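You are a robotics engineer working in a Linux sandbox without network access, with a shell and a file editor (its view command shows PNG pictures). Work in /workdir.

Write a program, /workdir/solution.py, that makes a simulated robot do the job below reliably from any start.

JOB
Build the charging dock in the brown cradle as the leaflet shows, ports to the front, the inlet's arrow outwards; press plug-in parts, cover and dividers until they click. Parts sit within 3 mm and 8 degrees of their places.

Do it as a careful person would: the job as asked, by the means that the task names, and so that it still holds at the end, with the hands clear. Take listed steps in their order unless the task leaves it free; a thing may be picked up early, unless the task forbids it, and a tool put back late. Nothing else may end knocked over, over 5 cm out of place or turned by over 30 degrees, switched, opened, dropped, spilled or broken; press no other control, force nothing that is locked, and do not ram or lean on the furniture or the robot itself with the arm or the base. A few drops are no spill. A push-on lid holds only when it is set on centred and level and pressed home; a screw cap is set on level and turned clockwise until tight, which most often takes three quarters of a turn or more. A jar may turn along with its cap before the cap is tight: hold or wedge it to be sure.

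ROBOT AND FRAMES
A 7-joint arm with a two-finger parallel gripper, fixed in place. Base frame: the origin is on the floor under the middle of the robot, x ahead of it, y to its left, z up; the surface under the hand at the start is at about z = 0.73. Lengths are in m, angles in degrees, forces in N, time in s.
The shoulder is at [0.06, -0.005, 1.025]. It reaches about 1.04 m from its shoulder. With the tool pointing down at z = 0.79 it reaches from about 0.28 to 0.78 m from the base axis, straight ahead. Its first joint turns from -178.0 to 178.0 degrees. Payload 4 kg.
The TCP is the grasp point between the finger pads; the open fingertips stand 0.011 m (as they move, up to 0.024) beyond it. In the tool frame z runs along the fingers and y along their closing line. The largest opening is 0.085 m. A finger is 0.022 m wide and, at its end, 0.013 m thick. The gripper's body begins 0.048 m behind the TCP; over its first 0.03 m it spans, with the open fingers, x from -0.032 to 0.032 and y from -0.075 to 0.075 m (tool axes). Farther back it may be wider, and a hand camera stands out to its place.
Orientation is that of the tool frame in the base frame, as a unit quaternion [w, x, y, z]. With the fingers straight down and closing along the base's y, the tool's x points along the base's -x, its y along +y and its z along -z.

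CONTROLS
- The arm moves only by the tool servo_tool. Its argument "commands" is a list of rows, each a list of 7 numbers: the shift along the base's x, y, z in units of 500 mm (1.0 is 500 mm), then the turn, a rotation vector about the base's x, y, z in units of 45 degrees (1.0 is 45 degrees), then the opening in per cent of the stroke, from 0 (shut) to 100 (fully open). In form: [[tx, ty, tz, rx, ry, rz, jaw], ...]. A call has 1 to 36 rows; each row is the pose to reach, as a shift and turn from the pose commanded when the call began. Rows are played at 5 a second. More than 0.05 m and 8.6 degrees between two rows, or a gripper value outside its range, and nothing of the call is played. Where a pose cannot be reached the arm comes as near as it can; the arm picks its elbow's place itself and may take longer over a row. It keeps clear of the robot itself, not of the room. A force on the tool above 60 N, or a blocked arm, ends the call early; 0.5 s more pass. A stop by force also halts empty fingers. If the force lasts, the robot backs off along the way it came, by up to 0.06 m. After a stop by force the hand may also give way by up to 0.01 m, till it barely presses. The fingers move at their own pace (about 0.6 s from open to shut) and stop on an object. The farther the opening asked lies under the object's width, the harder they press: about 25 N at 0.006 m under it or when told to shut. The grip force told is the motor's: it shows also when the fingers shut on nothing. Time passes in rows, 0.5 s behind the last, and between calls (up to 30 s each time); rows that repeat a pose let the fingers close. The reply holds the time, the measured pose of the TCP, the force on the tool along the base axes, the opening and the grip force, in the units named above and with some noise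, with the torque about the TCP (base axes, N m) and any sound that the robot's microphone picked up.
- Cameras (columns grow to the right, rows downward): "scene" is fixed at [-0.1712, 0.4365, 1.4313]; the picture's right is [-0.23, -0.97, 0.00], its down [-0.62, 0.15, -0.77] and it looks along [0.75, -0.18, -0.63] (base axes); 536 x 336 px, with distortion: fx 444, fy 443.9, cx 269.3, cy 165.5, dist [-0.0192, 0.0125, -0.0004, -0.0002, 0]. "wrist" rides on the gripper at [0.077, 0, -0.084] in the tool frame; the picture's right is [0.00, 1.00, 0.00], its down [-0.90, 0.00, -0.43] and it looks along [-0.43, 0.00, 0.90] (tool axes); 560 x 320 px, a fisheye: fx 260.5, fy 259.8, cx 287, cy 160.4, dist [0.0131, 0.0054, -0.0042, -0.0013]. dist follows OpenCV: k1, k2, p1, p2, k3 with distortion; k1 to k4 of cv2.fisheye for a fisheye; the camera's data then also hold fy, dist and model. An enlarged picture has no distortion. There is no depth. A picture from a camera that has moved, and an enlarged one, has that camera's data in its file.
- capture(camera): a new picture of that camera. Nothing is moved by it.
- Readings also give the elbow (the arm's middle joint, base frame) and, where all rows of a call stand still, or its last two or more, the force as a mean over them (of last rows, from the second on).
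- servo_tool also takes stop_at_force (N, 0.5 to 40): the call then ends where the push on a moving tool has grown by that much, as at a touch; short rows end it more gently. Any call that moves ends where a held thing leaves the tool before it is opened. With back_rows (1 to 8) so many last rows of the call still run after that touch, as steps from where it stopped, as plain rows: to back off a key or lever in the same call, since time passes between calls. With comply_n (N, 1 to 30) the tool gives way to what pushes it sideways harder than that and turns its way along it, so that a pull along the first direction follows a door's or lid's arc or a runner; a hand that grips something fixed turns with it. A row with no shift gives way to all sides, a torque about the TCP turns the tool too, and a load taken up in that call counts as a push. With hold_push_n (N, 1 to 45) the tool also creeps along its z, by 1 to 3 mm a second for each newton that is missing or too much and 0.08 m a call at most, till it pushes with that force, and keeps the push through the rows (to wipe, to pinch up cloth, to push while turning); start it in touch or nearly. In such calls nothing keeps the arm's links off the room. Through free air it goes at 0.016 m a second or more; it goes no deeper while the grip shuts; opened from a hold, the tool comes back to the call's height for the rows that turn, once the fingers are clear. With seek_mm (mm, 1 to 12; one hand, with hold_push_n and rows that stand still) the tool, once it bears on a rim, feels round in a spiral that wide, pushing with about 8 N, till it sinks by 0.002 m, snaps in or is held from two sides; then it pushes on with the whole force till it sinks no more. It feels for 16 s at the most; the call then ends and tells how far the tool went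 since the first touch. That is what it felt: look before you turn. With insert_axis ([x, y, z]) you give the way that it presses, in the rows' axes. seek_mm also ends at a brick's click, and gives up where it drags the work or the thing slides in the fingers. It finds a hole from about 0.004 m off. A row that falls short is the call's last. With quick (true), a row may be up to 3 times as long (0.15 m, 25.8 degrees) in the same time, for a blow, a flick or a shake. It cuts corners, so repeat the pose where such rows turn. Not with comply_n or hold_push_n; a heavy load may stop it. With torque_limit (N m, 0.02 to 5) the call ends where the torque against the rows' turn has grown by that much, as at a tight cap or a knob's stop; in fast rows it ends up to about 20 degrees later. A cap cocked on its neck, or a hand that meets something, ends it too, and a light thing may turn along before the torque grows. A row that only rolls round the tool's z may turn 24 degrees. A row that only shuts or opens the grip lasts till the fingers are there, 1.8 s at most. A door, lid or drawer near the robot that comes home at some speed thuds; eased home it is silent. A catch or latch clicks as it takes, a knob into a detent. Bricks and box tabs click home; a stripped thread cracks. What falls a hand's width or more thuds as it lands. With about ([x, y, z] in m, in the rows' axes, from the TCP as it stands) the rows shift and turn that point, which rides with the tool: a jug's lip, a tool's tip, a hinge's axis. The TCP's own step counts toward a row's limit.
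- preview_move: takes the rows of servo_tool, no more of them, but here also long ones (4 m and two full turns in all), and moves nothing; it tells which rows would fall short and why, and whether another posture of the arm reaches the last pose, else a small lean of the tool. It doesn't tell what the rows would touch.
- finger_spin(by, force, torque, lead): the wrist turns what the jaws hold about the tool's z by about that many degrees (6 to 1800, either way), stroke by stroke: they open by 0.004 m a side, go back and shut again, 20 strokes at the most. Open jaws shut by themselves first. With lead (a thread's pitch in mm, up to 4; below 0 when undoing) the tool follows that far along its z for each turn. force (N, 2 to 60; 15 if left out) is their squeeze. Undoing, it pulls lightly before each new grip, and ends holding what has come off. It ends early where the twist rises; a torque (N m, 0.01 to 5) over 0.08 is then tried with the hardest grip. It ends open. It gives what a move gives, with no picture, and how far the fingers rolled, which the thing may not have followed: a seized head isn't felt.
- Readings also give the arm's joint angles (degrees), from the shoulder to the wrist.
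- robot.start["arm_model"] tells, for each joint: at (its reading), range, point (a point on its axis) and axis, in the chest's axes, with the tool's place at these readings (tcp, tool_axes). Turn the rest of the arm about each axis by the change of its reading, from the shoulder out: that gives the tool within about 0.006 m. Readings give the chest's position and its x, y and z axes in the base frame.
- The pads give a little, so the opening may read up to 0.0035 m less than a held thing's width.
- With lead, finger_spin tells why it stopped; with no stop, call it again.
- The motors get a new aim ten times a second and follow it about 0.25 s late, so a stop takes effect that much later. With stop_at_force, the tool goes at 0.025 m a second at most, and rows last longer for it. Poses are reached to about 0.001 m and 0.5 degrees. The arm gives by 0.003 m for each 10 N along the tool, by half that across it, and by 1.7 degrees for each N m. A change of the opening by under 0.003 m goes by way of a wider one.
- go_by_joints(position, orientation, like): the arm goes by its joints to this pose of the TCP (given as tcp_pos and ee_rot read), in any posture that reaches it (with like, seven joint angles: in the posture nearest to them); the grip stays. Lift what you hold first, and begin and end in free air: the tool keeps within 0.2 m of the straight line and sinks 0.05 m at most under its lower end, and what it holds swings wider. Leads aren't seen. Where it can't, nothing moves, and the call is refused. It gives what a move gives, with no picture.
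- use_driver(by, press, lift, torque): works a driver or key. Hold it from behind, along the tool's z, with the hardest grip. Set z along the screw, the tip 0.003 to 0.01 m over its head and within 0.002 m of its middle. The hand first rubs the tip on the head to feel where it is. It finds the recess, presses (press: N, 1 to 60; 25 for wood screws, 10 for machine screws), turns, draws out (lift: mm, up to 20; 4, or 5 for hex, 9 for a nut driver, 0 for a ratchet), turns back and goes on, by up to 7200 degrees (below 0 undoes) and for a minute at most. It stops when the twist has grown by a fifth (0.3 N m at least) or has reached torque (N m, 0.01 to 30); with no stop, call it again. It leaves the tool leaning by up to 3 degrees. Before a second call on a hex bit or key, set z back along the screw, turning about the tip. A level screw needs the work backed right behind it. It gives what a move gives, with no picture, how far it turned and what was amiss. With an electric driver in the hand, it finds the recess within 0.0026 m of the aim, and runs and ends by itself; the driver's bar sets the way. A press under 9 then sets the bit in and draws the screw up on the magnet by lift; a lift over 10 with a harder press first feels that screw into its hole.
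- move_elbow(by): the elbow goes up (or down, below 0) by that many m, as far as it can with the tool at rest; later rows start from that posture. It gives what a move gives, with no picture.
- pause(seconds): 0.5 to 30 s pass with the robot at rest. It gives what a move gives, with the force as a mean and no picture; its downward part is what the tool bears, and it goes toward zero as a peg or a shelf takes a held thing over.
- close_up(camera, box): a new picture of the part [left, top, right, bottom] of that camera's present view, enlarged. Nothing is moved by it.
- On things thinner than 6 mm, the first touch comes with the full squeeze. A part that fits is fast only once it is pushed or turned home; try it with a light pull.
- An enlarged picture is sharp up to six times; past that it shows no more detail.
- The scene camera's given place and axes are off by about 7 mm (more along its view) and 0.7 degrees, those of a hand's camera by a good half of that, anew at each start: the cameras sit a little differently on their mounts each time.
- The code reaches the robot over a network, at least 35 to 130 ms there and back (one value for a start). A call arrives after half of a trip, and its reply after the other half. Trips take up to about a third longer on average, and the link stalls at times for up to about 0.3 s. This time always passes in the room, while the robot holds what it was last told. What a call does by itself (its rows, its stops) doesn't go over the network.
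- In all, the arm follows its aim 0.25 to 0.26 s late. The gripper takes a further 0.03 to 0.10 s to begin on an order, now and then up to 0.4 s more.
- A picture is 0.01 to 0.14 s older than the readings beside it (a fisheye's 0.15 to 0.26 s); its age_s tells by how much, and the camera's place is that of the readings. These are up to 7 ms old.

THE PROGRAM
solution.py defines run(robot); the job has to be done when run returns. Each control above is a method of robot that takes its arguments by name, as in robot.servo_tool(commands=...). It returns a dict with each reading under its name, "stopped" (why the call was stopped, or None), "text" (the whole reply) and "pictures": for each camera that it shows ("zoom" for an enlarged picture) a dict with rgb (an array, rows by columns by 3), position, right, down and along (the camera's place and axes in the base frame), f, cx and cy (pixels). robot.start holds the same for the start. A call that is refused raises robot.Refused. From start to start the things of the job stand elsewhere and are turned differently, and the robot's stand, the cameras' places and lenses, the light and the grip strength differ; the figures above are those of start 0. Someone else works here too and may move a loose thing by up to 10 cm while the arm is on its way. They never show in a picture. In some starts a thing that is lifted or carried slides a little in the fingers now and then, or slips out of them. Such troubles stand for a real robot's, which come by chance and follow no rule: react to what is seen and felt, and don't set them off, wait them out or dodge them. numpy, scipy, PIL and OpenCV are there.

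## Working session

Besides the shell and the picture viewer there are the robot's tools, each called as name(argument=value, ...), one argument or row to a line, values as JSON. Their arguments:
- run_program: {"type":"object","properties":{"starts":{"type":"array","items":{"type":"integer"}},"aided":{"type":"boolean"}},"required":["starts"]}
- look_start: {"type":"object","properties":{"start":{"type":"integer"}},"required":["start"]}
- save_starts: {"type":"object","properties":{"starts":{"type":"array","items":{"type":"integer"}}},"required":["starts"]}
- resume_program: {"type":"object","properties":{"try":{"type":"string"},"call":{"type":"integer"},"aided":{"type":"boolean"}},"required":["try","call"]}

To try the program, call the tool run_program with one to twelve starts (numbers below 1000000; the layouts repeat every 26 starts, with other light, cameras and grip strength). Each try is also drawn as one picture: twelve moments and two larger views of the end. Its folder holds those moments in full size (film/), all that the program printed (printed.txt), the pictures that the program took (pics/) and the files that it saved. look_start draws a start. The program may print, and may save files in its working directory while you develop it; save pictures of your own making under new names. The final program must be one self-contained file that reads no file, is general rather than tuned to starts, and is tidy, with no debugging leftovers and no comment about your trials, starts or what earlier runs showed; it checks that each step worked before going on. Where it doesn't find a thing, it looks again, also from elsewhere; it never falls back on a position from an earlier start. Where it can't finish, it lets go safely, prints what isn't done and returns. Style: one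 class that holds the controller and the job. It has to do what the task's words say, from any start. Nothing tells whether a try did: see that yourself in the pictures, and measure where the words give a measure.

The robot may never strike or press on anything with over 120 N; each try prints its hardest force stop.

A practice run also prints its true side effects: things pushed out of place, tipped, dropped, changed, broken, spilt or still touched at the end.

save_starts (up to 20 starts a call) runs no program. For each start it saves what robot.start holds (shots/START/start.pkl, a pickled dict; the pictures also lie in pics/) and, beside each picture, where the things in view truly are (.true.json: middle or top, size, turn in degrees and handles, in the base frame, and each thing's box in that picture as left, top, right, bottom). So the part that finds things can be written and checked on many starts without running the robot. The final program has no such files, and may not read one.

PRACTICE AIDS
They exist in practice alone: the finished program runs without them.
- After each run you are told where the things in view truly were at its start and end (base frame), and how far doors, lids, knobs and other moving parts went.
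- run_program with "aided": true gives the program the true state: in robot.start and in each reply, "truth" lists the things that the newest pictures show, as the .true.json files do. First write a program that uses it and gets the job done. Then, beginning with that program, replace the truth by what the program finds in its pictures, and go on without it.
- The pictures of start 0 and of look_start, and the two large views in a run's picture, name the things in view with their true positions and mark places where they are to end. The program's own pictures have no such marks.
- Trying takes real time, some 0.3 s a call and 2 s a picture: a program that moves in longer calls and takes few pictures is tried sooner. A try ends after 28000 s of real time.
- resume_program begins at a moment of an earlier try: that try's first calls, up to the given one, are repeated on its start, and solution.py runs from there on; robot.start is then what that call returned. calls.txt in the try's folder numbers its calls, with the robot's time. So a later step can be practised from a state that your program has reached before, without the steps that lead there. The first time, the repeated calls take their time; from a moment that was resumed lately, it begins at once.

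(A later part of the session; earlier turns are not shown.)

```bash
cd /workdir; cat src/35_find.py; cat dev/log.py lib.py show.py calls.py
```

```text
# ---------------------------------------------------------------- finding things in pictures

# Ranges of hue (degrees), of saturation plus a quarter of the brightness (per cent), and of brightness (to 255).
ANY = (-999, 999)
COLOURS = dict(
    green=((105, 162), (27, 70), ANY), brown=((12, 31), (40, 78), ANY), beige=((30, 62), (24, 56), (85, 999)),
    white=(ANY, (-9, 45), (150, 999)), grey=(ANY, (-9, 31), (80, 200)), slate=(ANY, (-9, 28), (-99, 125)),
    blue=((198, 235), (42, 999), ANY), orange=((16, 37), (76, 999), ANY), red=((-12, 14), (52, 999), ANY),
    yellow=((37, 64), (62, 999), ANY), gold=((31, 52), (42, 85), ANY), teal=((156, 192), (36, 999), ANY))


def colour_map(view, colour):
    """How far each pixel is of a colour, from 0 to 1."""
    if colour == 'dark':
        return np.maximum(colour_map(view, 'slate'), np.clip((42 - np.max(cv2.split(blurred(view)), 0)) / 10, 0, 1))
    if colour == 'recess':
        light, size = np.mean(cv2.split(blurred(view)), 0), 2 * int(6 * view.f / view.distance) + 3
        dip = cv2.morphologyEx(light, cv2.MORPH_BLACKHAT, np.ones((size, size)))
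        return np.clip((dip / (light + dip + 10) - 0.1) / 0.15, 0, 1)
    if colour in ('fins', 'mark'):
        light = np.min(cv2.split(blurred(view)), 0)
        size = 2 * int((1.3 if colour == 'fins' else 7) * view.f / view.distance) + 3
        thin = cv2.morphologyEx(light, cv2.MORPH_TOPHAT, np.ones((size, size))) / (light + 20)
        if colour == 'mark':
            return np.clip((thin - 0.25) / 0.15, 0, 1) * np.clip((light - 70) / 30, 0, 1)
        stripes = np.clip((thin - 0.12) / 0.12, 0, 1) * np.clip((light - 60) / 30, 0, 1)
        return np.minimum(cv2.blur(stripes, (2 * size - 1,) * 2) * 3, 1)
    hue, saturation, brightness = cv2.split(cv2.cvtColor(blurred(view), cv2.COLOR_RGB2HSV))
    share = 1.0
    for value, (low, high), soft in zip(((hue + 30) % 360 - 30, 100 * saturation + brightness / 10, brightness),
                                        COLOURS[colour], (5, 8, 25)):
        share = share * np.clip(np.minimum(value - low, high - value) / soft + 0.5, 0, 1)
    return share


def edge_map(view):
    """Edges as vectors of twice their angle, so that both senses of an edge look alike."""
    image = blurred(view)
    dx, dy = (cv2.Sobel(image, cv2.CV_32F, *order, scale=1 / 4) for order in ((1, 0), (0, 1)))
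    vectors = np.dstack([dot(dx, dx) - dot(dy, dy), 2 * dot(dx, dy)])
    strength = np.sqrt(length(vectors)) / (length(image) + 60)
    share = np.clip((strength - 0.02) / 0.05, 0, 1) * np.minimum(strength / cv2.dilate(strength + 1e-6, np.ones((3, 3))), 1) ** 2
    return unit(vectors) * share[..., None]


def read(view, name, pixels, blur=0.0):
    """Values of a colour's map or of the edges' map, blurred by about so many mm."""
    level = int(round(2 * np.log2(max(blur * view.f / view.distance, 1))))
    if (name, 0) not in view.layers:
        view.layers[name, 0] = (edge_map(view) if name == 'edges' else colour_map(view, name)).astype(np.float32)
    if (name, level) not in view.layers:
        sigma = 2 ** (level / 2)
        shrink = max(1, int(sigma / 1.4))
        small = cv2.resize(view.layers[name, 0], np.maximum(view.size // shrink, 1), interpolation=cv2.INTER_AREA)
        gain = float(np.hypot(1, sigma)) if name == 'edges' else 1
        view.layers[name, level] = gain * cv2.GaussianBlur(small, (0, 0), sigma / shrink)
    image = view.layers[name, level]
    scale = image.shape[1::-1] / view.size
    return sample(image, pixels if (scale == 1).all() else pixels * scale + (scale - 1) / 2)


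def contrast(shape, poses, view, blur):
    """For many poses: how far the skin's colour ends at each point of the body's silhouette, and which points count."""
    R, at = poses[:, :3, :3].transpose(0, 2, 1), poses[:, None, :3, 3]
    points, faces = shape.points[shape.body[::2]], shape.faces[shape.body[::2]]
    rays = (view.camera[:3, 3] - at) @ R.transpose(0, 2, 1) - points
    (inner, seen), (outer, clear) = (
        open_to(view, (points + faces.sum(1) * (shape.radius[0] / 1.2 + side * max(blur, 1))) @ R + at) for side in SIDES)
    seen &= clear & ((dot(rays, faces[:, 0]) > 0) != (dot(rays, faces[:, 1]) > 0))
    return (read(view, shape.skin, inner, blur) - read(view, shape.skin, outer, blur)) * seen, seen


def likeness(shape, poses, views, blur):
    """How well the views' colours and edges agree with a shape at each of many poses."""
    R, at = poses[:, :3, :3].transpose(0, 2, 1), poses[:, None, :3, 3]
    some = slice(None, None, len(shape.points) // 70 + 1)
    spots, points, along = shape.spots @ R + at, shape.points[some] @ R + at, shape.along[some] @ R
    totals = np.zeros((6, len(poses)))
    for view in views:
        eye = (view.camera[:3, 3] - at) @ R.transpose(0, 2, 1)
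        pixels, seen = open_to(view, spots)
        weight = seen * np.abs(shape.weights) * np.clip(4 * dot(unit(eye - shape.spots), shape.normals), 0, 1)
        for colour in set(shape.colours):
            these = shape.colours == colour
            value = read(view, colour, pixels[:, these], blur)
            totals[0] += (np.where(shape.weights[these] > 0, value, 1 - value) * weight[:, these]).sum(1)
        totals[1] += weight.sum(1)
        pixels, seen = open_to(view, points)
        rays = eye - shape.points[some]
        seen &= (dot(rays, shape.faces[some, 0]) > 0) | (dot(rays, shape.faces[some, 1]) > 0)
        dx, dy = np.moveaxis(unit(project(view, points + along)[0] - pixels), 2, 0)
        edges = read(view, 'edges', pixels, blur)
        totals[2] += (np.minimum(edges[..., 0] * (dy * dy - dx * dx) - edges[..., 1] * 2 * dx * dy, 1) * seen).sum(1)
        totals[3] += seen.sum(1)
        if shape.skin:
            totals[4:] += np.sum(contrast(shape, poses, view, blur), 2)
    return totals[0] / (totals[1] + 2) + totals[2] / (totals[3] + 10) + totals[4] / (totals[5] + 5)


def climb(shape, poses, views, steps, keep, level=True):
    """Lets each pose climb by random steps to where it is most like the views; the best ones are returned first."""
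    chance, poses = np.random.default_rng(0), np.array(poses)
    arm = np.linalg.norm(shape.size) / 2
    for step in steps:
        for size in (step, step / 2):
            twist = chance.normal(size=(len(poses), 14, 6)) * size * (1, 1, not level, not level, not level, 1)
            twist[:, 0] = 0
            tried = np.repeat(poses, 14, 0)
            middles = tried[:, :3, :3] @ shape.middle + tried[:, :3, 3] + twist.reshape(-1, 6)[:, :3]
            tried[:, :3, :3] = Rotation.from_rotvec(twist.reshape(-1, 6)[:, 3:] / arm).as_matrix() @ tried[:, :3, :3]
            tried[:, :3, 3] = middles - tried[:, :3, :3] @ shape.middle
            scores = likeness(shape, tried, views, 0.6 * step).reshape(-1, 14)
            poses = tried.reshape(-1, 14, 4, 4)[np.arange(len(poses)), scores.argmax(1)]
        order = np.argsort(-scores.max(1))[:max(keep, len(poses) // 2)]
        poses = poses[order]
    return poses[:keep]


def peaks(views, colour, grid, size, screens=NO_BOXES, least=0.1):
    """The points of a level grid round which the views show a colour over about this size, the best first."""
    total, count = np.zeros((2,) + grid.shape[:2])
    for view in views:
        pixels, seen = open_to(view, grid)
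        seen[seen] = ~hidden(grid[seen], view.camera[:3, 3], screens)
        total += read(view, colour, pixels, 1.5) * seen
        count += seen
        view.layers.clear()
    share, width = total / (count + 0.3), size / np.linalg.norm(grid[0, 1] - grid[0, 0])
    share = ndimage.gaussian_filter(share, width / 3.5) - 0.7 * ndimage.gaussian_filter(share, width)
    found = (share >= ndimage.maximum_filter(share, int(width) | 1)) & (share > least)
    return grid[found][np.argsort(-share[found])]


def level_grid(T, xs, ys, z, pitch):
    return apply(T, np.stack(np.meshgrid(np.arange(*xs, pitch), np.arange(*ys, pitch), [z]), -1)[:, :, 0])


def cropped(views, point, size):
    """The parts of those views, five at most, that best show a field of this size round a point."""
    parts = []
    for view in views:
        (middle,), (depth,) = project(view, point[None])
        half = size / 2 * view.f / max(depth, 50)
        low, high = (np.clip(middle + s * half, 0, view.size).astype(int) for s in SIDES)
        if depth > 50 and (high - low).min() > half:
            window = np.s_[low[1]:high[1], low[0]:high[0]]
            parts.append(Record(rgb=view.rgb[window], camera=view.camera, f=view.f, middle=view.middle - low, size=high - low,
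                                distance=depth, covered=np.ascontiguousarray(view.covered[window]), layers={}))
    return sorted(parts, key=lambda part: -np.prod(part.size) * part.distance / part.f ** 2)[:5]


def views_of(shape, T, views):
    return cropped(views, apply(T, shape.spots.mean(0)), 50 + length(shape.size))


def agreement(shape, T, views, screens=NO_BOXES):
    """The share of a shape's visible spots that have their colour in the views."""
    spots, normals = apply(T, shape.spots), shape.normals @ T[:3, :3].T
    screens, hits, total = np.vstack([grown(placed(shape.boxes, T), -0.45), screens]), 0, 1
    for view in views:
        eye = view.camera[:3, 3]
        pixels, seen = open_to(view, spots)
        seen &= ~hidden(spots + normals, eye, screens)
        weight = seen * np.abs(shape.weights) * np.clip(4 * dot(unit(eye - spots), normals) - 0.4, 0, 1)
        for colour in set(shape.colours[weight > 0]):
            these = shape.colours == colour
            value = read(view, colour, pixels[these])
            hits += np.where(shape.weights[these] > 0, value, 1 - value) @ weight[these]
        total += weight.sum()
    return hits / total


def verdict(shape, T, views, screens=NO_BOXES):
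    """From 0 to 1: how well the views bear out a shape's edges and colours."""
    shares = [support(shape, T, views, screens), agreement(shape, T, views, screens)]
    if shape.skin:
        totals, points = np.array([0.0, 3.0]), apply(T, shape.points[shape.body[::2]])
        for view in views:
            totals += np.concatenate(contrast(shape, T[None], view, 0)) @ ~hidden(points, view.camera[:3, 3], screens)
        shares.append(np.clip(1.15 * totals[0] / totals[1], 0, 1))
    return np.prod(shares) ** (1 / len(shares))


QUARTER_TURNS = Rotation.create_group('O').as_matrix().round()
FACES_DOWN = [np.eye(3), turn(0, 90), turn(0, -90), turn(1, 90), turn(1, -90), turn(0, 180)]


def resting(shape, R):
    """The pose of a shape with these axes that stands on z = 0 with its middle over the origin."""
    return pose((*-(R @ shape.middle)[:2], -(shape.hull @ R[2]).min()), R)


def levelled(shape, T):
    """The nearest pose in which one of a shape's faces is level."""
    k = np.abs(T[2, :3]).argmax()
    R = Rotation.align_vectors([(0, 0, 1)], [T[:3, k] * np.sign(T[2, k])])[0].as_matrix() @ T[:3, :3]
    return pose(apply(T, shape.middle) - R @ shape.middle, R)


def plumb(points, boxes):
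    """For each box and each point, whether the point lies over or under the box."""
    axes = boxes[:, 6:].reshape(-1, 3, 3)
    local = ((points - boxes[:, None, :3]) * (1, 1, 0)) @ axes
    return (np.abs(local) < boxes[:, None, 3:6]).all(2)


def floors_at(point, boxes, reach):
    """The heights of the highest of some level boxes under a point and round it."""
    spots = point + reach * np.array([(0, 0, 0), (1, 0, 0), (-1, 0, 0), (0, 1, 0), (0, -1, 0)])
    tops = boxes[:, 2] + boxes[:, 5]
    return np.unique(np.where(plumb(spots, boxes), tops[:, None], tops.min()).max(0).round(1))


def footing(shape, T, world):
    """From 0 to 1: how likely it is that a thing rests like this."""
    boxes = placed(shape.boxes, T)
    afloat, sunk = gap(boxes, np.vstack([world.ground, world.loose]), 10), -gap(boxes, world.firm, 1)
    leaning = np.abs(T[2, :3]).max() < 0.96
    return (1 - 0.03 * np.clip(max(afloat, sunk) - 1, 0, 8)) * (1 - 0.04 * leaning) * (1 - 0.04 * (T[2, 2] < 0.98))


def best_fit(shape, poses, views, screens, spread=(3, 3, 3, 8, 8, 8), reaches=(2, 1.2, 0.7), odds=lambda T: 1):
    """The verdict and pose of the best of some poses, after fitting each."""
    poses = [fit(shape, T, views, screens, reaches, (T, np.eye(3), spread)) for T in poses]
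    return max(((verdict(shape, T, views, screens) * odds(T), T) for T in poses), key=lambda found: found[0])


LEVEL = (5, 5, 0.3, 0.1, 0.1, 5)
STANDING = (1, 1, 0.5, 2, 3, 2)


def lead(kind, T, views, screens):
    """By how much the views bear out a pose better than they do the thing turned end for end."""
    shape, body = SHAPES[kind], pose(SHAPES[kind].boxes[0, :3] * (0, 0, 1))
    turned = [T @ body @ pose(R=turn(axis, 180)) @ inverse(body) for axis in ((0, 1, 2) if kind == 'inlet' else (2,))]
    scores = [np.sqrt(support(shape, U, views, screens) * agreement(shape, U, views, screens)) for U in (T, *turned)]
    return scores[0] - max(scores[1:])


def match_large(shape, seed, floor, views, screens):
    """The verdict and best pose of a large thing that stands on its foot, or else leans, near a seed."""
    starts = [flat(*seed[:2], floor, yaw) @ flat(x * shape.size[0], 0)
              for yaw in range(0, 360, 15) for x in (-0.25, 0, 0.25)]
    poses = [T @ flat(0, 0, 0, yaw) for T in climb(shape, starts, views, (14, 8, 4, 2), 2) for yaw in (0, 180)]
    level = best_fit(shape, poses, views, screens, LEVEL, (4, 2, 1.2, 0.7))
    if not 0.15 < level[0] < 0.72:
        return level
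    tipped = [pose(T[:3, 3] + (0, 0, 12), T[:3, :3] @ turn(0, roll) @ turn(1, pitch))
              for T in (level[1], level[1] @ flat(0, 0, 0, 180)) for roll in (-25, 0, 25) for pitch in (-12, 0, 12)]
    poses = [T @ flat(0, 0, 0, yaw) for T in climb(shape, tipped, views, (10, 8, 5, 3, 2), 2, level=False) for yaw in (0, 180)]
    return max(level, best_fit(shape, poses, views, screens, reaches=(4, 2, 1.2, 0.7), odds=lambda T: 0.92), key=lambda f: f[0])


def match_small(shape, starts, views, screens, odds):
    """The verdict and best pose of a small thing that may stand, lie or lean near some starting poses."""
    level = climb(shape, starts, views, (4, 2.5, 1.5), 12)
    upright = climb(shape, starts[starts[:, 2, 2] > 0.9], views, (4, 2.5, 1.5, 0.8), 2)
    free = climb(shape, [*level, *upright], views, (4, 3, 2, 1.2, 0.7), 3, level=False)
    score, T = max(best_fit(shape, [*level[:2], *free], views, screens, odds=odds),
                   best_fit(shape, upright, views, screens, LEVEL, odds=odds), key=lambda found: found[0])
    if score > 0.45:
        body = pose(shape.boxes[0, :3])
        others = [T @ body @ pose(R=R) @ inverse(body) for R in QUARTER_TURNS]
        others = [(verdict(shape, U, views, screens) * odds(U), U) for U in others]
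        others = [U for _, U in sorted(others, key=lambda found: -found[0])[:8]]
        score, T = max((score, T), best_fit(shape, others, views, screens, odds=odds), key=lambda found: found[0])
    return score, T


def search(kind, count, views, area, world):
    """Up to count things of a kind within a level grid, as (verdict, pose), the best first.

    world has the boxes of the ground that they may stand on, of its firm part without pockets, of the loose things and
    of all that screens the view; and its mirages are points where a closer look has found no such thing.
    """
    shape, (colour, height, size) = SHAPES[kind], SIGNS_OF[kind]
    seeds = peaks(views, colour, area + (0, 0, height), size, world.screens)
    seeds = seeds[~plumb(seeds, world.loose).any(0)]

    def trust(point):
        return 0.85 ** sum(length((point - mirage)[:2]) < 15 for mirage in world.mirages)

    if kind in LARGE:
        found = [match_large(shape, seed, floor, cropped(views, seed, 2 * shape.size[0]), world.screens)
                 for seed in seeds[:3] for floor in floors_at(seed, world.ground, 0)]
    else:
        trials = []
        for seed in seeds[:16]:
            near = cropped(views, seed, 45 + shape.size.max())
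            starts = np.array([flat(*seed[:2], floor, yaw) @ resting(shape, R) for floor in floors_at(seed, world.ground, 10)
                               for R in FACES_DOWN for yaw in range(0, 360, 30)])
            first = starts[np.argsort(-likeness(shape, starts, near, 3))[:8]]
            trials.append((trust(seed) * likeness(shape, climb(shape, first, near, (4, 2), 1), near, 1)[0], starts, seed))
        trials.sort(key=lambda trial: -trial[0])
        found = [match_small(shape, starts, cropped(views, seed, 45 + shape.size.max()), world.screens,
                             lambda T: footing(shape, T, world)) for _, starts, seed in trials[:count + 2]]
    kept, taken = [], world.loose
    for score, T in sorted(found, key=lambda f: -f[0] * trust(apply(f[1], shape.middle))):
        if len(kept) < count and gap(placed(shape.boxes, T), taken) > -3:
            kept.append((score, T))
            taken = np.vstack([taken, placed(shape.boxes, T)])
    return kept


import pickle, time, re as _re, traceback as _tb, builtins as _bi
np.set_printoptions(suppress=True, linewidth=200, precision=2)
_LOG, _VIEWS, _T0, _B, _STATES = [], [], time.time(), [], {}
_TRACE = open('trace.txt', 'w')
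_NAMES = {'dock case':'case','main board':'board','mains inlet':'inlet','insulating wall':'wall','small fan':'fan','fuse carrier':'fuse','heat sink':'sink','blue port module':'blue','orange port module':'orange','dock cover':'cover','teal divider':'divider'}
def trace(*a):
    _bi.print('%4.0f' % (_B[0].reply['t'] if _B else 0), *a, file=_TRACE, flush=True)
def print(*a):
    trace('!!', *a)
    if str(a[0]).startswith(('Not', 'The dock')): _bi.print(*a)
def differ(A, B, frame=None, at=(0, 0, 0)):
    R = (A if frame is None else frame)[:3, :3]
    d = R.T @ (apply(B, at) - apply(A, at)); r = R.T @ rotation_vector(B[:3, :3] @ A[:3, :3].T)
    return '(%.1f %.1f %.1f | %.1f %.1f %.1f)' % (*d, *r)
def true_slide(kind, T, tool):
    c = apply(T, SHAPES[kind].middle)
    xs = [x for x in _WRAP.truth or () if _NAMES.get(x['name']) == kind]
    if not xs: return None
    x = min(xs, key=lambda x: np.linalg.norm(np.array(x['centre']) * 1000 - c)); e = tool[:3, :3].T @ (np.array(x['centre']) * 1000 - c)
    if np.linalg.norm(e) > 30: return None
    return '%s tilt %d%s' % (e.round(1), x['tilt'], ' SLID' if np.linalg.norm(e) > 1.8 or abs(x['tilt'] - tilt_of(T)) > 3.5 else '')
_snap = DockBuilder.snap
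_make_view = make_view
def make_view(rgb, *a, **k):
    v = _make_view(rgb, *a, **k); v.hand = a[5] if len(a) > 5 else NO_BOXES
    return v
def _flush():
    if _VIEWS: _LOG[-1]['items'] = getattr(_VIEWS.pop(), 'items', None)
def _snap2(self, point, size):
    _flush()
    v = _snap(self, point, size)
    _LOG.append(dict(png=cv2.imencode('.jpg', v.rgb, [cv2.IMWRITE_JPEG_QUALITY, 95, cv2.IMWRITE_JPEG_SAMPLING_FACTOR, cv2.IMWRITE_JPEG_SAMPLING_FACTOR_444])[1], tool=v.tool, mount=self.mount, f=v.f, middle=v.middle, distance=v.distance, hand=v.hand,
                     width=self.width, point=point, size=size, joints=self.joints, t=self.reply['t'], truth=_WRAP.truth, call=_WRAP.n, state=_state(self),
                     things=[(t.kind, t.pose, bool(t.seat)) for t in self.things], held=self.held and (self.held.kind, self.held.in_hand)))
    v.number = len(_LOG) - 1; _VIEWS.append(v)
    return v
DockBuilder.snap = _snap2
_fit_part = DockBuilder.fit_part
def _fit_part2(self, step):
    n = [step is s for s in STEPS].index(True)
    trace('=== step', n, step.kind, 'call', _WRAP.n, 'real %.0f' % (time.time() - _T0))
    _STATES[_WRAP.n] = _state(self)
    if _LOG: _save()
    return _fit_part(self, step)
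DockBuilder.fit_part = _fit_part2
def _save(**k):
    _flush()
    pickle.dump(dict(views=_LOG, states=_STATES, **k), open('log.pkl', 'wb'))
class _Wrap:
    """Counts calls and writes those in contact to the trace."""
    def __init__(s, robot): s.r = robot; s.start = robot.start; s.Refused = robot.Refused; s.n = 0; s.truth = None; s.texts = open('texts.txt', 'w')
    def __getattr__(s, name):
        def call(**k):
            r = getattr(s.r, name)(**k)
            s.n += 1
            s.truth = r.get('truth', s.truth)
            _bi.print('#%d' % s.n, name, {a: (len(b), np.round(np.multiply(b[-1], (500, 500, 500, 45, 45, 45, .85)), 1).tolist()) if a == 'commands' else b for a, b in k.items() if a not in ('box',)}, '\n', r.get('text'), file=s.texts, flush=True)
            goal = getattr(_B[0], 'goal', None) if _B else None
            heard = _re.findall('heard: (.*)', r.get('text', ''))
            if 'tcp_pos' in r and name != 'close_up' and (r.get('stopped') or heard or 'short' in r['text'] or 'seek_mm' in k):
                d = goal is not None and (1000 * np.array(r['tcp_pos']) - goal[:3, 3]).round(1)
                why = (r.get('stopped') or '').split(': ', 1)[-1]
                trace('  #%d' % s.n, name[:5], *['%s%s' % (a[:4], b) for a, b in k.items() if a in ('stop_at_force', 'hold_push_n', 'seek_mm')], 'at', d, 'F %.0f' % np.linalg.norm(r['ft_force']), 'w %.1f' % (1000 * r['width']), 'touch' if 'as much as' in why else why[:70], *heard, 'SHORT' * ('short' in r['text']))
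            return r
        return call
def _state(b):
    return pickle.dumps({k: v for k, v in dict(vars(b), held=b.held and [t is b.held for t in b.things].index(True), things=[dict(vars(t), shape=None, seat=t.seat and 1 + [t.seat is s for s in STEPS].index(True)) for t in b.things]).items() if k not in ('robot', 'reply', 'lens') and not callable(v)})
def _begin(robot):
    global _WRAP
    _WRAP = _Wrap(robot)
    if 'wrist' not in robot.start.get('pictures', {}):
        _WRAP.start = dict(_START, **{k: v for k, v in robot.start.items() if k != 'pictures'}, pictures=robot.capture(camera='wrist')['pictures'])
    b = DockBuilder(_WRAP); _B.append(b)
    if 'STATE' in globals():
        import base64
        d = pickle.loads(base64.b64decode(STATE)); keep = {k: getattr(b, k) for k in ('tool', 'aim', 'joints', 'width')}
        blank = vars(b.things[0]); vars(b).update(d); vars(b).update(keep)
        b.things = [Record(**{**blank, **t, 'shape': SHAPES[t['kind']], 'seat': t['seat'] and STEPS[t['seat'] - 1]}) for t in d['things']]
        b.held = None if d['held'] is None else b.things[d['held']]
    return b
def run(robot):
    b = _begin(robot)
    try:
        if 'STATE' in globals():
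            b.find_workplace = lambda: None
            _fit = b.fit_part
            b.fit_part = lambda step: None if any(t.seat is step for t in b.things) else _fit(step)
        b.build()
    except Exception:
        trace(_tb.format_exc()); _bi.print(_tb.format_exc()[-300:])
    import resource; trace('end real %.0f cpu %.0f MB %d' % (time.time() - _T0, time.process_time(), resource.getrusage(resource.RUSAGE_SELF).ru_maxrss // 1024))
    _save()
_START = {'arm_model': {'point': [[0.06, 0.0, -0.1284], [0.0598, -0.0054, 0.0], [0.1688, -0.0162, 0.1797], [0.2749, -0.0156, 0.3615], [0.4333, 0.1108, 0.3122], [0.5153, 0.1725, 0.2862], [0.5152, 0.1727, 0.1187]], 'range': [[-175.0, 175.0], [-126.0, 126.0], [-175.0, 175.0], [2.0, 145.0], [-175.0, 175.0], [-117.0, 117.0], [-175.0, 175.0]]}, 'chest position': [0.0001, 0.0002, 1.0247]}
import pickle,json,glob,time,sys,os
open('/workdir/tmp/all.py','w').write(''.join(open(_f).read() for _f in sorted(glob.glob('/workdir/src/*.py'))))
exec(compile(open('/workdir/tmp/all.py').read(),'/workdir/tmp/all.py','exec'))
def trace(*a): print(*a)
def differ(A, B, frame=None, at=(0, 0, 0)):
    R = (A if frame is None else frame)[:3, :3]
    d = R.T @ (apply(B, at) - apply(A, at)); r = R.T @ rotation_vector(B[:3, :3] @ A[:3, :3].T)
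    return '(%.1f %.1f %.1f | %.1f %.1f %.1f)' % (*d, *r)
from mont import mont
np.set_printoptions(suppress=True,linewidth=170,precision=2)
def true_cradle(s):
    w=[x for x in json.load(open(f'/workdir/shots/{s%26}/pics/000_scene.true.json'))['things'] if x['name']=='insulating wall'][0]
    return flat(w['centre'][0]*1000,w['centre'][1]*1000,730,w['yaw'])@flat(204.35,100.9)
class _Lazy:
    def __init__(s,L,mount): s.L=L; s.mount=mount
    def __len__(s): return len(s.L)
    def __getitem__(s,i):
        if isinstance(i,slice): return [s[k] for k in range(len(s.L))[i]]
        l=s.L[i]; rgb=cv2.imdecode(l['png'],1); v=make_view(rgb,l['tool']@(l['mount'] if s.mount is None else s.mount),l['f'],*l['middle'],l['distance'],l['hand'])
        v.rgb=rgb; v.tool=l['tool']; v.log=l; v.number=i; return v
def load_log(run,mount=None):
    d=pickle.load(open(f'/workdir/runs/{run}/log.pkl','rb')); d['views']=_Lazy(d['views'],mount); return Record(**d)
def draw(v,items=(),text=None,mask=False):
    im=v.rgb[:,:,::-1].copy()
    if mask: im[v.covered>0,2]=150
    for sh,T in items:
        for p in outline(sh,T,v).pixels: cv2.circle(im,tuple(int(round(c*16)) for c in p),14,(0,255,255),-1,cv2.LINE_AA,4)
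    if text: cv2.putText(im,str(text),(4,18),0,0.6,(255,0,255),2)
    return im

def restore(state,s=0):
    st=pickle.load(open(f'/workdir/shots/{s}/start.pkl','rb')); b=DockBuilder(Record(start=st)); d=pickle.loads(state)
    vars(b).update(d); b.things=[Record(**dict(t,shape=SHAPES[t['kind']],seat=t['seat'] and STEPS[t['seat']-1])) for t in d['things']]
    b.held=None if d['held'] is None else b.things[d['held']]
    return b
from lib import *
def show(run,nums,out='tmp/a.png',cols=4,scale=0.6,mask=False,known=False):
    d=load_log(run); ims=[]
    for n in nums:
        v=d.views[n]; items=[(SHAPES[k],T) for k,T in v.log.get('items') or []]
        if known or not items: items=[(SHAPES[k],T) for k,T,s in v.log['things'] if T is not None and k!='leaflet' and np.linalg.norm(apply(T,SHAPES[k].middle)-v.log['point'])<25]
        ims.append(cv2.resize(draw(v,items,n,mask),(512,512)))
    mont(ims,out,cols,scale)
if __name__=='__main__':
    show(sys.argv[1],[int(a) for a in sys.argv[2].split(',')],cols=int(sys.argv[3]) if len(sys.argv)>3 else 4,scale=float(sys.argv[4]) if len(sys.argv)>4 else 0.6)
import sys,re,numpy as np
def parse(run):
    out=[]
    for blk in re.split(r'^#',open(f'/workdir/runs/{run}/texts.txt').read(),flags=re.M)[1:]:
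        head=blk.split('\n')[0]; n,name,args=head.split(' ',2); d=dict(n=int(n),name=name,args=eval(args.replace('np.float64','')),text=blk)
        for k in('t','tcp_pos','ft_force','width','moment','mean force'):
            m=re.search(r'^ ?%s: (.*)$'%k,blk,re.M)
            if m: d[k]=np.array(eval(m.group(1)))
        out.append(d)
    return out
if __name__=='__main__':
    np.set_printoptions(suppress=True,precision=1,linewidth=200)
    C=parse(sys.argv[1]); a,b=map(int,sys.argv[2:4]); last=None
    for c in C:
        if 'tcp_pos' not in c: continue
        if a<=c['n']<=b:
            A=dict(c['args']); cm=A.pop('commands',None)
            print(c['n'],c['name'][:6],cm and (cm[0],cm[1][:3],cm[1][6]),list(A.values()),'moved',1000*(c['tcp_pos']-last),'F',c['ft_force'],'w%.1f'%(1000*c['width']),' '.join(l[:28] for l in c['text'].split('\n') if l.startswith(('stop','heard'))))
        last=c['tcp_pos']
```

```bash
cd /workdir; for s in 4 6 7 8 9 10 11 13 14 15; do echo "##### $s"; grep -E '!!|SLID|refused|end real|Trace' runs/023_start$s/trace.txt | cut -c1-150; done
```

```text
##### 4
 117 !! Trouble: the blue has moved
 298 !! The arm refused a way: it found no way there; nothing moved
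 298 refused [  14.8   59.1    0.7   27.8  -13.8   85.7 -119.8] [48. 48.  0. 52. 16. 82. 81.] [535. 399. 957.]
 298 !! The arm refused a way: it found no way there; nothing moved
 298 refused [  14.8   59.1    0.7   27.8  -13.8   85.7 -119.8] [ 34.  54.   7.  40.  -5.  83. -16.] [632. 349. 947.]
 298 !! The arm refused a way: it found no way there; nothing moved
 298 refused [  14.8   59.1    0.7   27.8  -13.8   85.7 -119.8] [ 29.  54.  -7.  40.   7.  85. -22.] [634. 330. 946.]
 298 !! The arm refused a way: it found no way there; nothing moved
 298 refused [  14.8   59.1    0.7   27.8  -13.8   85.7 -119.8] [ 54.  56.  26.  50. -11.  77.  73.] [558. 414. 894.]
 311 !! The arm refused a way: it found no way there; nothing moved
 311 refused [  14.6   64.9    1.1    3.9  -14.5  103.3 -124.1] [ 31.  56.   1.  34.   1.  87. -21.] [647. 346. 948.]
 311 !! The arm refused a way: it found no way there; nothing moved
 311 refused [  14.6   64.9    1.1    3.9  -14.5  103.3 -124.1] [ 34.  57.   7.  34.  -6.  86. -18.] [643. 358. 946.]
 311 !! The arm refused a way: it found no way there; nothing moved
 311 refused [  14.6   64.9    1.1    3.9  -14.5  103.3 -124.1] [ 29.  57.  -6.  34.   7.  88. -24.] [648. 334. 945.]
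 319 !! The arm refused a way: it found no way there; nothing moved
 319 refused [  14.4   59.     0.8    9.7  -14.3  103.5 -123.9] [ 58.  56.  28.  58. -10.  69.  95.] [542. 407. 858.]
 319 !! Trouble: there is no clear way for the arm
 320 !! The arm refused a way: it found no way there; nothing moved
 320 refused [  14.5   59.     0.8    9.6  -14.3  103.5 -123.9] [ 26.  53.   0.  58.  10.  58. 105.] [695. 262. 861.]
 320 !! The arm refused a way: it found no way there; nothing moved
 320 refused [  14.5   59.     0.8    9.6  -14.3  103.5 -123.9] [ 31.  54.  13.  58.  -4.  58. 112.] [694. 266. 860.]
 320 !! The arm refused a way: it found no way there; nothing moved
 320 refused [  14.5   59.     0.8    9.6  -14.3  103.5 -123.9] [ 21.  54. -12.  58.  23.  60.  98.] [696. 258. 861.]
 335 !! The arm refused a way: it found no way there; nothing moved
 335 refused [  14.4   39.1    0.4    9.2  -13.9  113.2 -124. ] [ 18.  39.  -7.  33. -84.  19. -91.] [ 815.  393. 1528.]
 335 !! The arm refused a way: it found no way there; nothing moved
 335 refused [  14.4   39.1    0.4    9.2  -13.9  113.2 -124. ] [ 28.  59.  -0.  57.  13.  53. 130.] [708. 277. 802.]
 335 !! The arm refused a way: it found no way there; nothing moved
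 335 refused [  14.4   39.1    0.4    9.2  -13.9  113.2 -124. ] [ 33.  60.  14.  57.  -2.  52. 138.] [708. 277. 802.]
 335 !! The arm refused a way: it found no way there; nothing moved
 335 refused [  14.4   39.1    0.4    9.2  -13.9  113.2 -124. ] [ 22.  60. -14.  57.  27.  55. 123.] [708. 277. 802.]
 344 !! The arm refused a way: it found no way there; nothing moved
 344 refused [  14.    26.6    0.    10.1  -13.8  112.5 -123.8] [ 18.  37.  -7.  33. -83.  23. -91.] [ 783.  404. 1555.]
 344 !! Trouble: there is no clear way for the arm
 396 !! The arm refused a way: it found no way there; nothing moved
 396 refused [  55.3   47.5   -2.1   40.7  -29.5   78.6 -100.3] [ 58.  48.   0.  43.   6.  91. -19.] [412. 507. 988.]
 396 !! The arm refused a way: it found no way there; nothing moved
 396 refused [  55.3   47.5   -2.1   40.7  -29.5   78.6 -100.3] [ 60.  47.   5.  43.   1.  91. -17.] [ 408.  508. 1007.]
 406 !! The arm refused a way: it found no way there; nothing moved
 406 refused [  54.9   35.7   -2.7   52.5  -29.2   78.7 -100.4] [ 56.  58. -13.  58.  54.  87.  58.] [530. 412. 904.]
 414 !! The arm refused a way: it found no way there; nothing moved
 414 refused [  53.     5.7   -4.7   82.5  -29.    78.6 -100.6] [  58.   23.   -1.   79.  -83.   -2. -109.] [ 470.  655. 1289.]
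 414 !! The arm refused a way: it found no way there; nothing moved
 414 refused [  53.     5.7   -4.7   82.5  -29.    78.6 -100.6] [60. 57. -0. 55. 36. 82. 45.] [510. 419. 888.]
 414 !! The arm refused a way: it found no way there; nothing moved
 414 refused [  53.     5.7   -4.7   82.5  -29.    78.6 -100.6] [63. 58. 11. 55. 26. 79. 49.] [512. 416. 883.]
 414 !! The arm refused a way: it found no way there; nothing moved
 414 refused [  53.     5.7   -4.7   82.5  -29.    78.6 -100.6] [ 56.  58. -12.  55.  46.  86.  42.] [510. 424. 892.]
 426 !! The arm refused a way: it found no way there; nothing moved
 426 refused [ 51.1 -14.1  -5.5 102.3 -29.6  79.2 -99.8] [  57.   18.   -2.   84.  -83.   -2. -109.] [ 453.  625. 1302.]
 426 !! Trouble: there is no clear way for the arm
 519 !! The fan is not where it was; looking round.
 745 hold fan 0.38 -> 0.66 (0.7 -0.0 0.4 | -0.1 -0.0 -0.1) view 68 69 true [-0.  -0.2  2.7] tilt 0 SLID
 870 !! Trouble: the arm was stopped on its way: the held thing left the tool; the commanded pose is now the measured one
 871 !! The inlet has slipped out.
 871 !! The arm refused a way: it found no way there; nothing moved
 871 refused [ 67.   44.8   1.1 107.4 -23.9 -33.7  11.7] [60. 65. -0. 37.  0. 75. -0.] [409. 610. 826.]
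1280 !! Trouble: the arm was stopped on its way: the held thing left the tool; the commanded pose is now the measured one
1281 !! The orange has slipped out.
1292 !! The orange is not where it was; looking round.
1565 hold blue 0.39 -> 0.61 (-0.1 0.1 -0.0 | 0.2 3.8 -0.1) view 152 153 true [-2.3 -0.3 -0. ] tilt 4 SLID
1819 hold cover 0.28 -> 0.56 (0.1 0.1 -1.1 | 0.3 -2.4 0.6) view 176 177 true [ 0.6 -0.4  3.3] tilt 0 SLID
1941 !! The divider is not where it was; looking round.
2040 !! Trouble: the divider was not found
2152 !! Trouble: the divider was not found
2224 !! Trouble: the divider was not found
2238 !! The divider is not where it was; looking round.
2314 !! Trouble: the divider was not found
2372 !! Trouble: the divider was not found
2432 !! Trouble: the divider was not found
2490 !! Trouble: the divider was not found
2551 !! Trouble: the divider was not found
2607 !! Trouble: the divider was not found
2666 !! Trouble: the divider was not found
2678 !! Not fitted: divider
2678 end real 4381 cpu 493 MB 260
##### 6
 655 !! The arm refused a way: it found no way there; nothing moved
 655 refused [ 67.3  46.7  -0.3  92.  -27.9  -5.7 -26.8] [  96.   51.    0.  135.  -48. -112.  -20.] [ 225.  514. 1074.]
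 665 hold blue 0.01 -> 0.70 (1.2 -0.0 1.3 | 0.0 2.1 -0.0) view 68 69 true [0.6 0.  2.9] tilt 2 SLID
 876 hold blue 0.50 -> 0.65 (-0.2 0.0 0.1 | 0.1 -2.4 -0.1) view 86 87 true [-1.5  0.5  1.9] tilt 2 SLID
1357 !! The divider is not where it was; looking round.
1608 hold divider 0.72 -> 0.74 (-0.3 -0.0 0.0 | -0.0 -0.2 -0.1) view 161 162 true [-0.1  0.2  3.2] tilt 0 SLID
1665 !! Trouble: there is no clear way for the arm
1666 !! Trouble: there is no clear way for the arm
1666 !! The dock is built.
1666 end real 2550 cpu 266 MB 229
##### 7
 230 !! The arm refused a way: it found no way there; nothing moved
 230 refused [ 40.6  70.8  -1.   44.5 -47.5  37.5  72.2] [ 63.  48.  -0.  71. -88. -14.  71.] [ 509.  729. 1017.]
 414 hold inlet 0.30 -> 0.55 (0.1 0.0 0.3 | 0.1 -6.7 -0.1) view 44 45 true [ 0.4 -0.   2.8] tilt 1 SLID
 672 !! Trouble: the arm was stopped on its way: the held thing left the tool; the commanded pose is now the measured one
 673 !! The fuse has slipped out.
 953 !! Trouble: the fuse could not be brought to its place
1284 !! Trouble: the fuse could not be brought to its place
1583 !! Trouble: the fuse could not be brought to its place
1862 !! Trouble: the fuse could not be brought to its place
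2119 !! Trouble: the fingers met something at the fuse
2311 hold fuse 0.11 -> 0.73 (1.1 0.0 1.2 | 0.0 -1.9 -0.0) view 204 205 true [ 0.1 -0.2  2.5] tilt 0 SLID
2355 hold fuse 0.16 -> 0.65 (0.8 0.1 0.5 | -0.0 0.2 0.1) view 209 210 true [-0.3 -0.2  2.5] tilt 1 SLID
2415 !! The arm refused a way: it found no way there; nothing moved
2415 refused [ 63.   28.9  -2.3 128.5 114.5 -53.5 -29.5] [ 77.  35.  -0. 103.  57.  18. -14.] [273. 574. 881.]
2415 !! The arm refused a way: it found no way there; nothing moved
2415 refused [ 63.   28.9  -2.3 128.5 114.5 -53.5 -29.5] [ 72.  38.  -7.  97.  68.  18. -19.] [270. 638. 902.]
2429 hold blue 0.57 -> 0.78 (0.3 0.1 0.3 | -0.2 2.4 0.2) view 215 216 true [0.8 0.4 0.6] tilt 4 SLID
2530 !! The arm refused a way: it found no way there; nothing moved
2530 refused [  49.7   61.5    0.7   34.1   -8.4   71.8 -148.4] [74. 52.  0. 55. 16. 70. 99.] [313. 605. 897.]
2530 !! The arm refused a way: it found no way there; nothing moved
2530 refused [  49.7   61.5    0.7   34.1   -8.4   71.8 -148.4] [77. 53. 13. 59.  2. 64. 81.] [326. 597. 868.]
2530 !! The arm refused a way: it found no way there; nothing moved
2530 refused [  49.7   61.5    0.7   34.1   -8.4   71.8 -148.4] [ 67.  53. -13.  59.  25.  67.  68.] [324. 596. 869.]
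2530 !! The arm refused a way: it found no way there; nothing moved
2530 refused [  49.7   61.5    0.7   34.1   -8.4   71.8 -148.4] [  59.   40.   -7.   65.  -80.    3. -118.] [ 435.  787. 1192.]
2535 !! The arm refused a way: it found no way there; nothing moved
2535 refused [  49.8   61.4    1.2   23.3   -8.5   82.5 -149.9] [ 62.  53.   1.  45.   4.  73. -25.] [406. 599. 921.]
2535 !! The arm refused a way: it found no way there; nothing moved
2535 refused [  49.8   61.4    1.2   23.3   -8.5   82.5 -149.9] [ 65.  54.   8.  45.  -3.  73. -22.] [400. 605. 920.]
2535 !! The arm refused a way: it found no way there; nothing moved
2535 refused [  49.8   61.4    1.2   23.3   -8.5   82.5 -149.9] [ 59.  54.  -6.  45.  10.  74. -29.] [409. 592. 919.]
2535 !! The arm refused a way: it found no way there; nothing moved
2535 refused [  49.8   61.4    1.2   23.3   -8.5   82.5 -149.9] [  59.   40.   -6.   59.  -80.    8. -119.] [ 419.  804. 1248.]
2535 !! Trouble: there is no clear way for the arm
2708 hold blue 0.10 -> 0.43 (-0.5 0.0 -0.3 | 0.0 0.3 -0.0) view 241 242 true [-3.9  0.1  1.4] tilt 5 SLID
2895 !! The arm refused a way: it found no way there; nothing moved
2895 refused [41.2 44.2 -1.6 91.5 29.1 -2.7 28.5] [  31.   48.    0.  129.   57. -104.   15.] [ 349.  466. 1075.]
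3145 hold divider 0.58 -> 0.67 (-0.0 0.1 0.0 | 0.1 0.1 0.2) view 280 281 true [0.1 0.2 8.2] tilt 0 SLID
3275 !! The divider is not where it was; looking round.
3423 !! The dock is built.
3423 end real 5505 cpu 621 MB 237
##### 8
 683 !! The arm refused a way: it found no way there; nothing moved
 683 refused [ 5.1 45.4 -0.5 92.5 27.6 -2.  20.9] [ -20.   50.    0.  133.   62. -105.   20.] [ 574.   90. 1058.]
 988 !! Trouble: the blue has moved
1468 !! The dock is built.
1468 end real 2252 cpu 251 MB 282
##### 9
 187 !! The sink is not where it was; looking round.
 476 !! The case has slipped out.
 480 !! Trouble: the case is no longer in the hand
 770 !! Trouble: the sink has moved
 827 !! The sink is not where it was; looking round.
 924 !! The arm refused a way: it found no way there; nothing moved
 924 refused [  48.    51.9    2.2   56.3  -15.4   62.3 -125.8] [44. 53.  0. 51. 16. 76. 85.] [581. 385. 897.]
 924 !! The arm refused a way: it found no way there; nothing moved
 924 refused [  48.    51.9    2.2   56.3  -15.4   62.3 -125.8] [49. 53. 13. 58.  1. 68. 70.] [563. 393. 866.]
 998 hold blue 0.08 -> 0.48 (0.8 0.0 0.5 | -0.0 -0.1 0.0) view 114 115 true [2.2 0.3 2.4] tilt 5 SLID
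1745 !! The dock is built.
1745 end real 2631 cpu 283 MB 265
##### 10
 143 hold orange 0.50 -> 0.70 (-0.6 0.0 -0.3 | 0.0 -2.2 -0.0) view 16 17 true [-1.7  0.4  1.3] tilt 3 SLID
 186 !! Trouble: the blue has moved
 432 hold wall 0.58 -> 0.65 (-0.4 0.0 -0.1 | 0.0 1.7 0.1) view 47 48 true [-1.8 -0.3 -0.7] tilt 0 SLID
 538 !! Trouble: the arm was stopped on its way: the held thing left the tool; the commanded pose is now the measured one
 539 !! The inlet has slipped out.
1078 !! Trouble: the blue could not be brought to its place
1453 !! Trouble: the blue could not be brought to its place
1797 !! Trouble: the arm was stopped on its way: the held thing left the tool; the commanded pose is now the measured one
1798 !! The blue has slipped out.
2035 !! Trouble: the arm was stopped on its way: the held thing left the tool; the commanded pose is now the measured one
2036 !! The blue has slipped out.
2105 !! Trouble: the arm was stopped on its way: the held thing left the tool; the commanded pose is now the measured one
2106 !! The blue has slipped out.
2125 !! The blue is not where it was; looking round.
2308 !! Trouble: the arm was stopped on its way: the held thing left the tool; the commanded pose is now the measured one
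2309 !! The blue has slipped out.
2319 !! The blue is not where it was; looking round.
2526 !! Trouble: there is no clear way for the arm
2555 !! Trouble: there is no clear way for the arm
2590 !! Trouble: there is no clear way for the arm
2624 !! Trouble: there is no clear way for the arm
2666 !! Trouble: there is no clear way for the arm
2680 !! Trouble: there is no clear way for the arm
2707 !! Trouble: there is no clear way for the arm
2738 !! Trouble: there is no clear way for the arm
2769 !! Trouble: there is no clear way for the arm
2800 !! Trouble: there is no clear way for the arm
2832 !! Trouble: there is no clear way for the arm
2832 !! Not fitted: blue, orange, cover, divider, divider, divider, divider
2832 end real 4891 cpu 969 MB 271
##### 11
  52 !! Trouble: the hand's camera could not be calibrated
 177 !! The sink is not where it was; looking round.
 441 !! Trouble: the fingers did not close well on the fuse
 452 !! The fuse is not where it was; looking round.
 684 hold case 0.35 -> 0.71 (-0.4 -0.6 0.7 | -0.4 -1.8 -0.2) view 87 88 true [-2.4  0.6  3.2] tilt 2 SLID
1051 !! The arm refused a way: it found no way there; nothing moved
1051 refused [ 89.6  50.7   0.9  78.2 -10.5  -0.5 -33.9] [  96.   52.    0.  126.   -6. -112.   -2.] [  20.  622. 1100.]
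1165 hold fuse 0.10 -> 0.51 (1.2 -0.0 0.8 | 0.0 1.8 -0.0) view 135 136 true [ 0.5 -0.4  2.7] tilt 0 SLID
1604 hold blue 0.51 -> 0.60 (-0.2 0.1 -0.2 | -0.1 2.2 0.2) view 174 175 true [-0.2  0.7 -1. ] tilt 4 SLID
1700 hold cover 0.39 -> 0.57 (-0.4 0.1 1.9 | -0.1 -0.9 0.2) view 186 187 true [-0.2 -0.3  3.4] tilt 0 SLID
1830 !! Trouble: the arm was stopped on its way: the held thing left the tool; the commanded pose is now the measured one
1831 !! The divider has slipped out.
1840 !! The divider is not where it was; looking round.
1930 !! Trouble: the divider was not found
2013 hold divider 0.61 -> 0.68 (-0.0 -0.1 0.0 | 0.1 -0.2 -0.2) view 227 228 true [-0.1  0.1  6.7] tilt 0 SLID
2083 !! Trouble: the divider was not found
2157 !! Trouble: the divider was not found
2234 !! Trouble: the divider was not found
2311 !! Trouble: the divider was not found
2389 !! Trouble: the divider was not found
2467 !! Trouble: the divider was not found
2546 !! Trouble: the divider was not found
2624 !! Trouble: the divider was not found
2704 !! Trouble: the divider was not found
2706 !! Trouble: there is no clear way for the arm
2708 !! Trouble: there is no clear way for the arm
2708 !! Not fitted: divider
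2708 end real 4358 cpu 401 MB 258
##### 13
 277 !! Trouble: the arm was stopped on its way: the held thing left the tool; the commanded pose is now the measured one
 278 !! The board has slipped out.
1199 !! The arm refused a way: it found no way there; nothing moved
1199 refused [ 78.4  29.4  -2.1 106.4  -1.5  12.5  21.7] [ 98.  22.   0. 132. -60. -61.   8.] [ 222.  514. 1062.]
1422 !! The divider is not where it was; looking round.
1504 !! Trouble: the divider was not found
1560 !! Trouble: the arm was stopped on its way: the held thing left the tool; the commanded pose is now the measured one
1561 !! The divider has slipped out.
1574 !! The divider is not where it was; looking round.
1711 !! Trouble: the arm was stopped on its way: the held thing left the tool; the commanded pose is now the measured one
1712 !! The divider has slipped out.
1723 !! The divider is not where it was; looking round.
1806 !! Trouble: the divider was not found
1883 !! The divider is not where it was; looking round.
1960 !! Trouble: the divider was not found
2090 !! Trouble: the divider was not found
2110 !! The divider is not where it was; looking round.
2184 !! Trouble: the divider was not found
2267 !! Trouble: the divider was not found
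2283 !! The divider is not where it was; looking round.
2358 !! Trouble: the divider was not found
2418 !! Trouble: the divider was not found
2481 !! Trouble: the divider was not found
2563 !! Trouble: the divider was not found
2576 !! The divider is not where it was; looking round.
2658 !! Trouble: the divider was not found
2737 !! Trouble: the divider was not found
2748 !! Not fitted: divider, divider
2748 end real 4552 cpu 445 MB 267
##### 14
 247 !! The case is not where it was; looking round.
 356 !! Trouble: the case was not found
 459 !! Trouble: the case was not found
 480 !! The case is not where it was; looking round.
 585 !! Trouble: the case was not found
 696 !! Trouble: the case was not found
 714 !! The case is not where it was; looking round.
 728 !! Trouble: there is no place to look from
 731 !! Trouble: there is no place to look from
 732 !! Trouble: there is no place to look from
 734 !! Trouble: there is no place to look from
 735 !! Trouble: there is no place to look from
 752 !! Not fitted: case, board, fan, wall, inlet, sink, sink, fuse, blue, orange, blue, blue, orange, cover, divider, divider, divider, divider
 752 end real 1239 cpu 207 MB 251
##### 15
 221 !! The case is not where it was; looking round.
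 349 !! Trouble: the case was not found
 379 !! The case is not where it was; looking round.
 502 !! Trouble: the case was not found
 537 !! Trouble: there is no way to grip the case
 591 !! The case is not where it was; looking round.
 709 !! Trouble: the case was not found
 814 !! Trouble: the case was not found
 839 !! The case is not where it was; looking round.
 955 !! Trouble: the case was not found
1007 !! The case is not where it was; looking round.
1150 !! Trouble: the case was not found
1179 !! The case is not where it was; looking round.
1276 !! Trouble: the case was not found
1386 !! Trouble: the case was not found
1393 !! Not fitted: case, board, fan, wall, inlet, sink, sink, fuse, blue, orange, blue, blue, orange, cover, divider, divider, divider, divider
1393 end real 1900 cpu 289 MB 244
```

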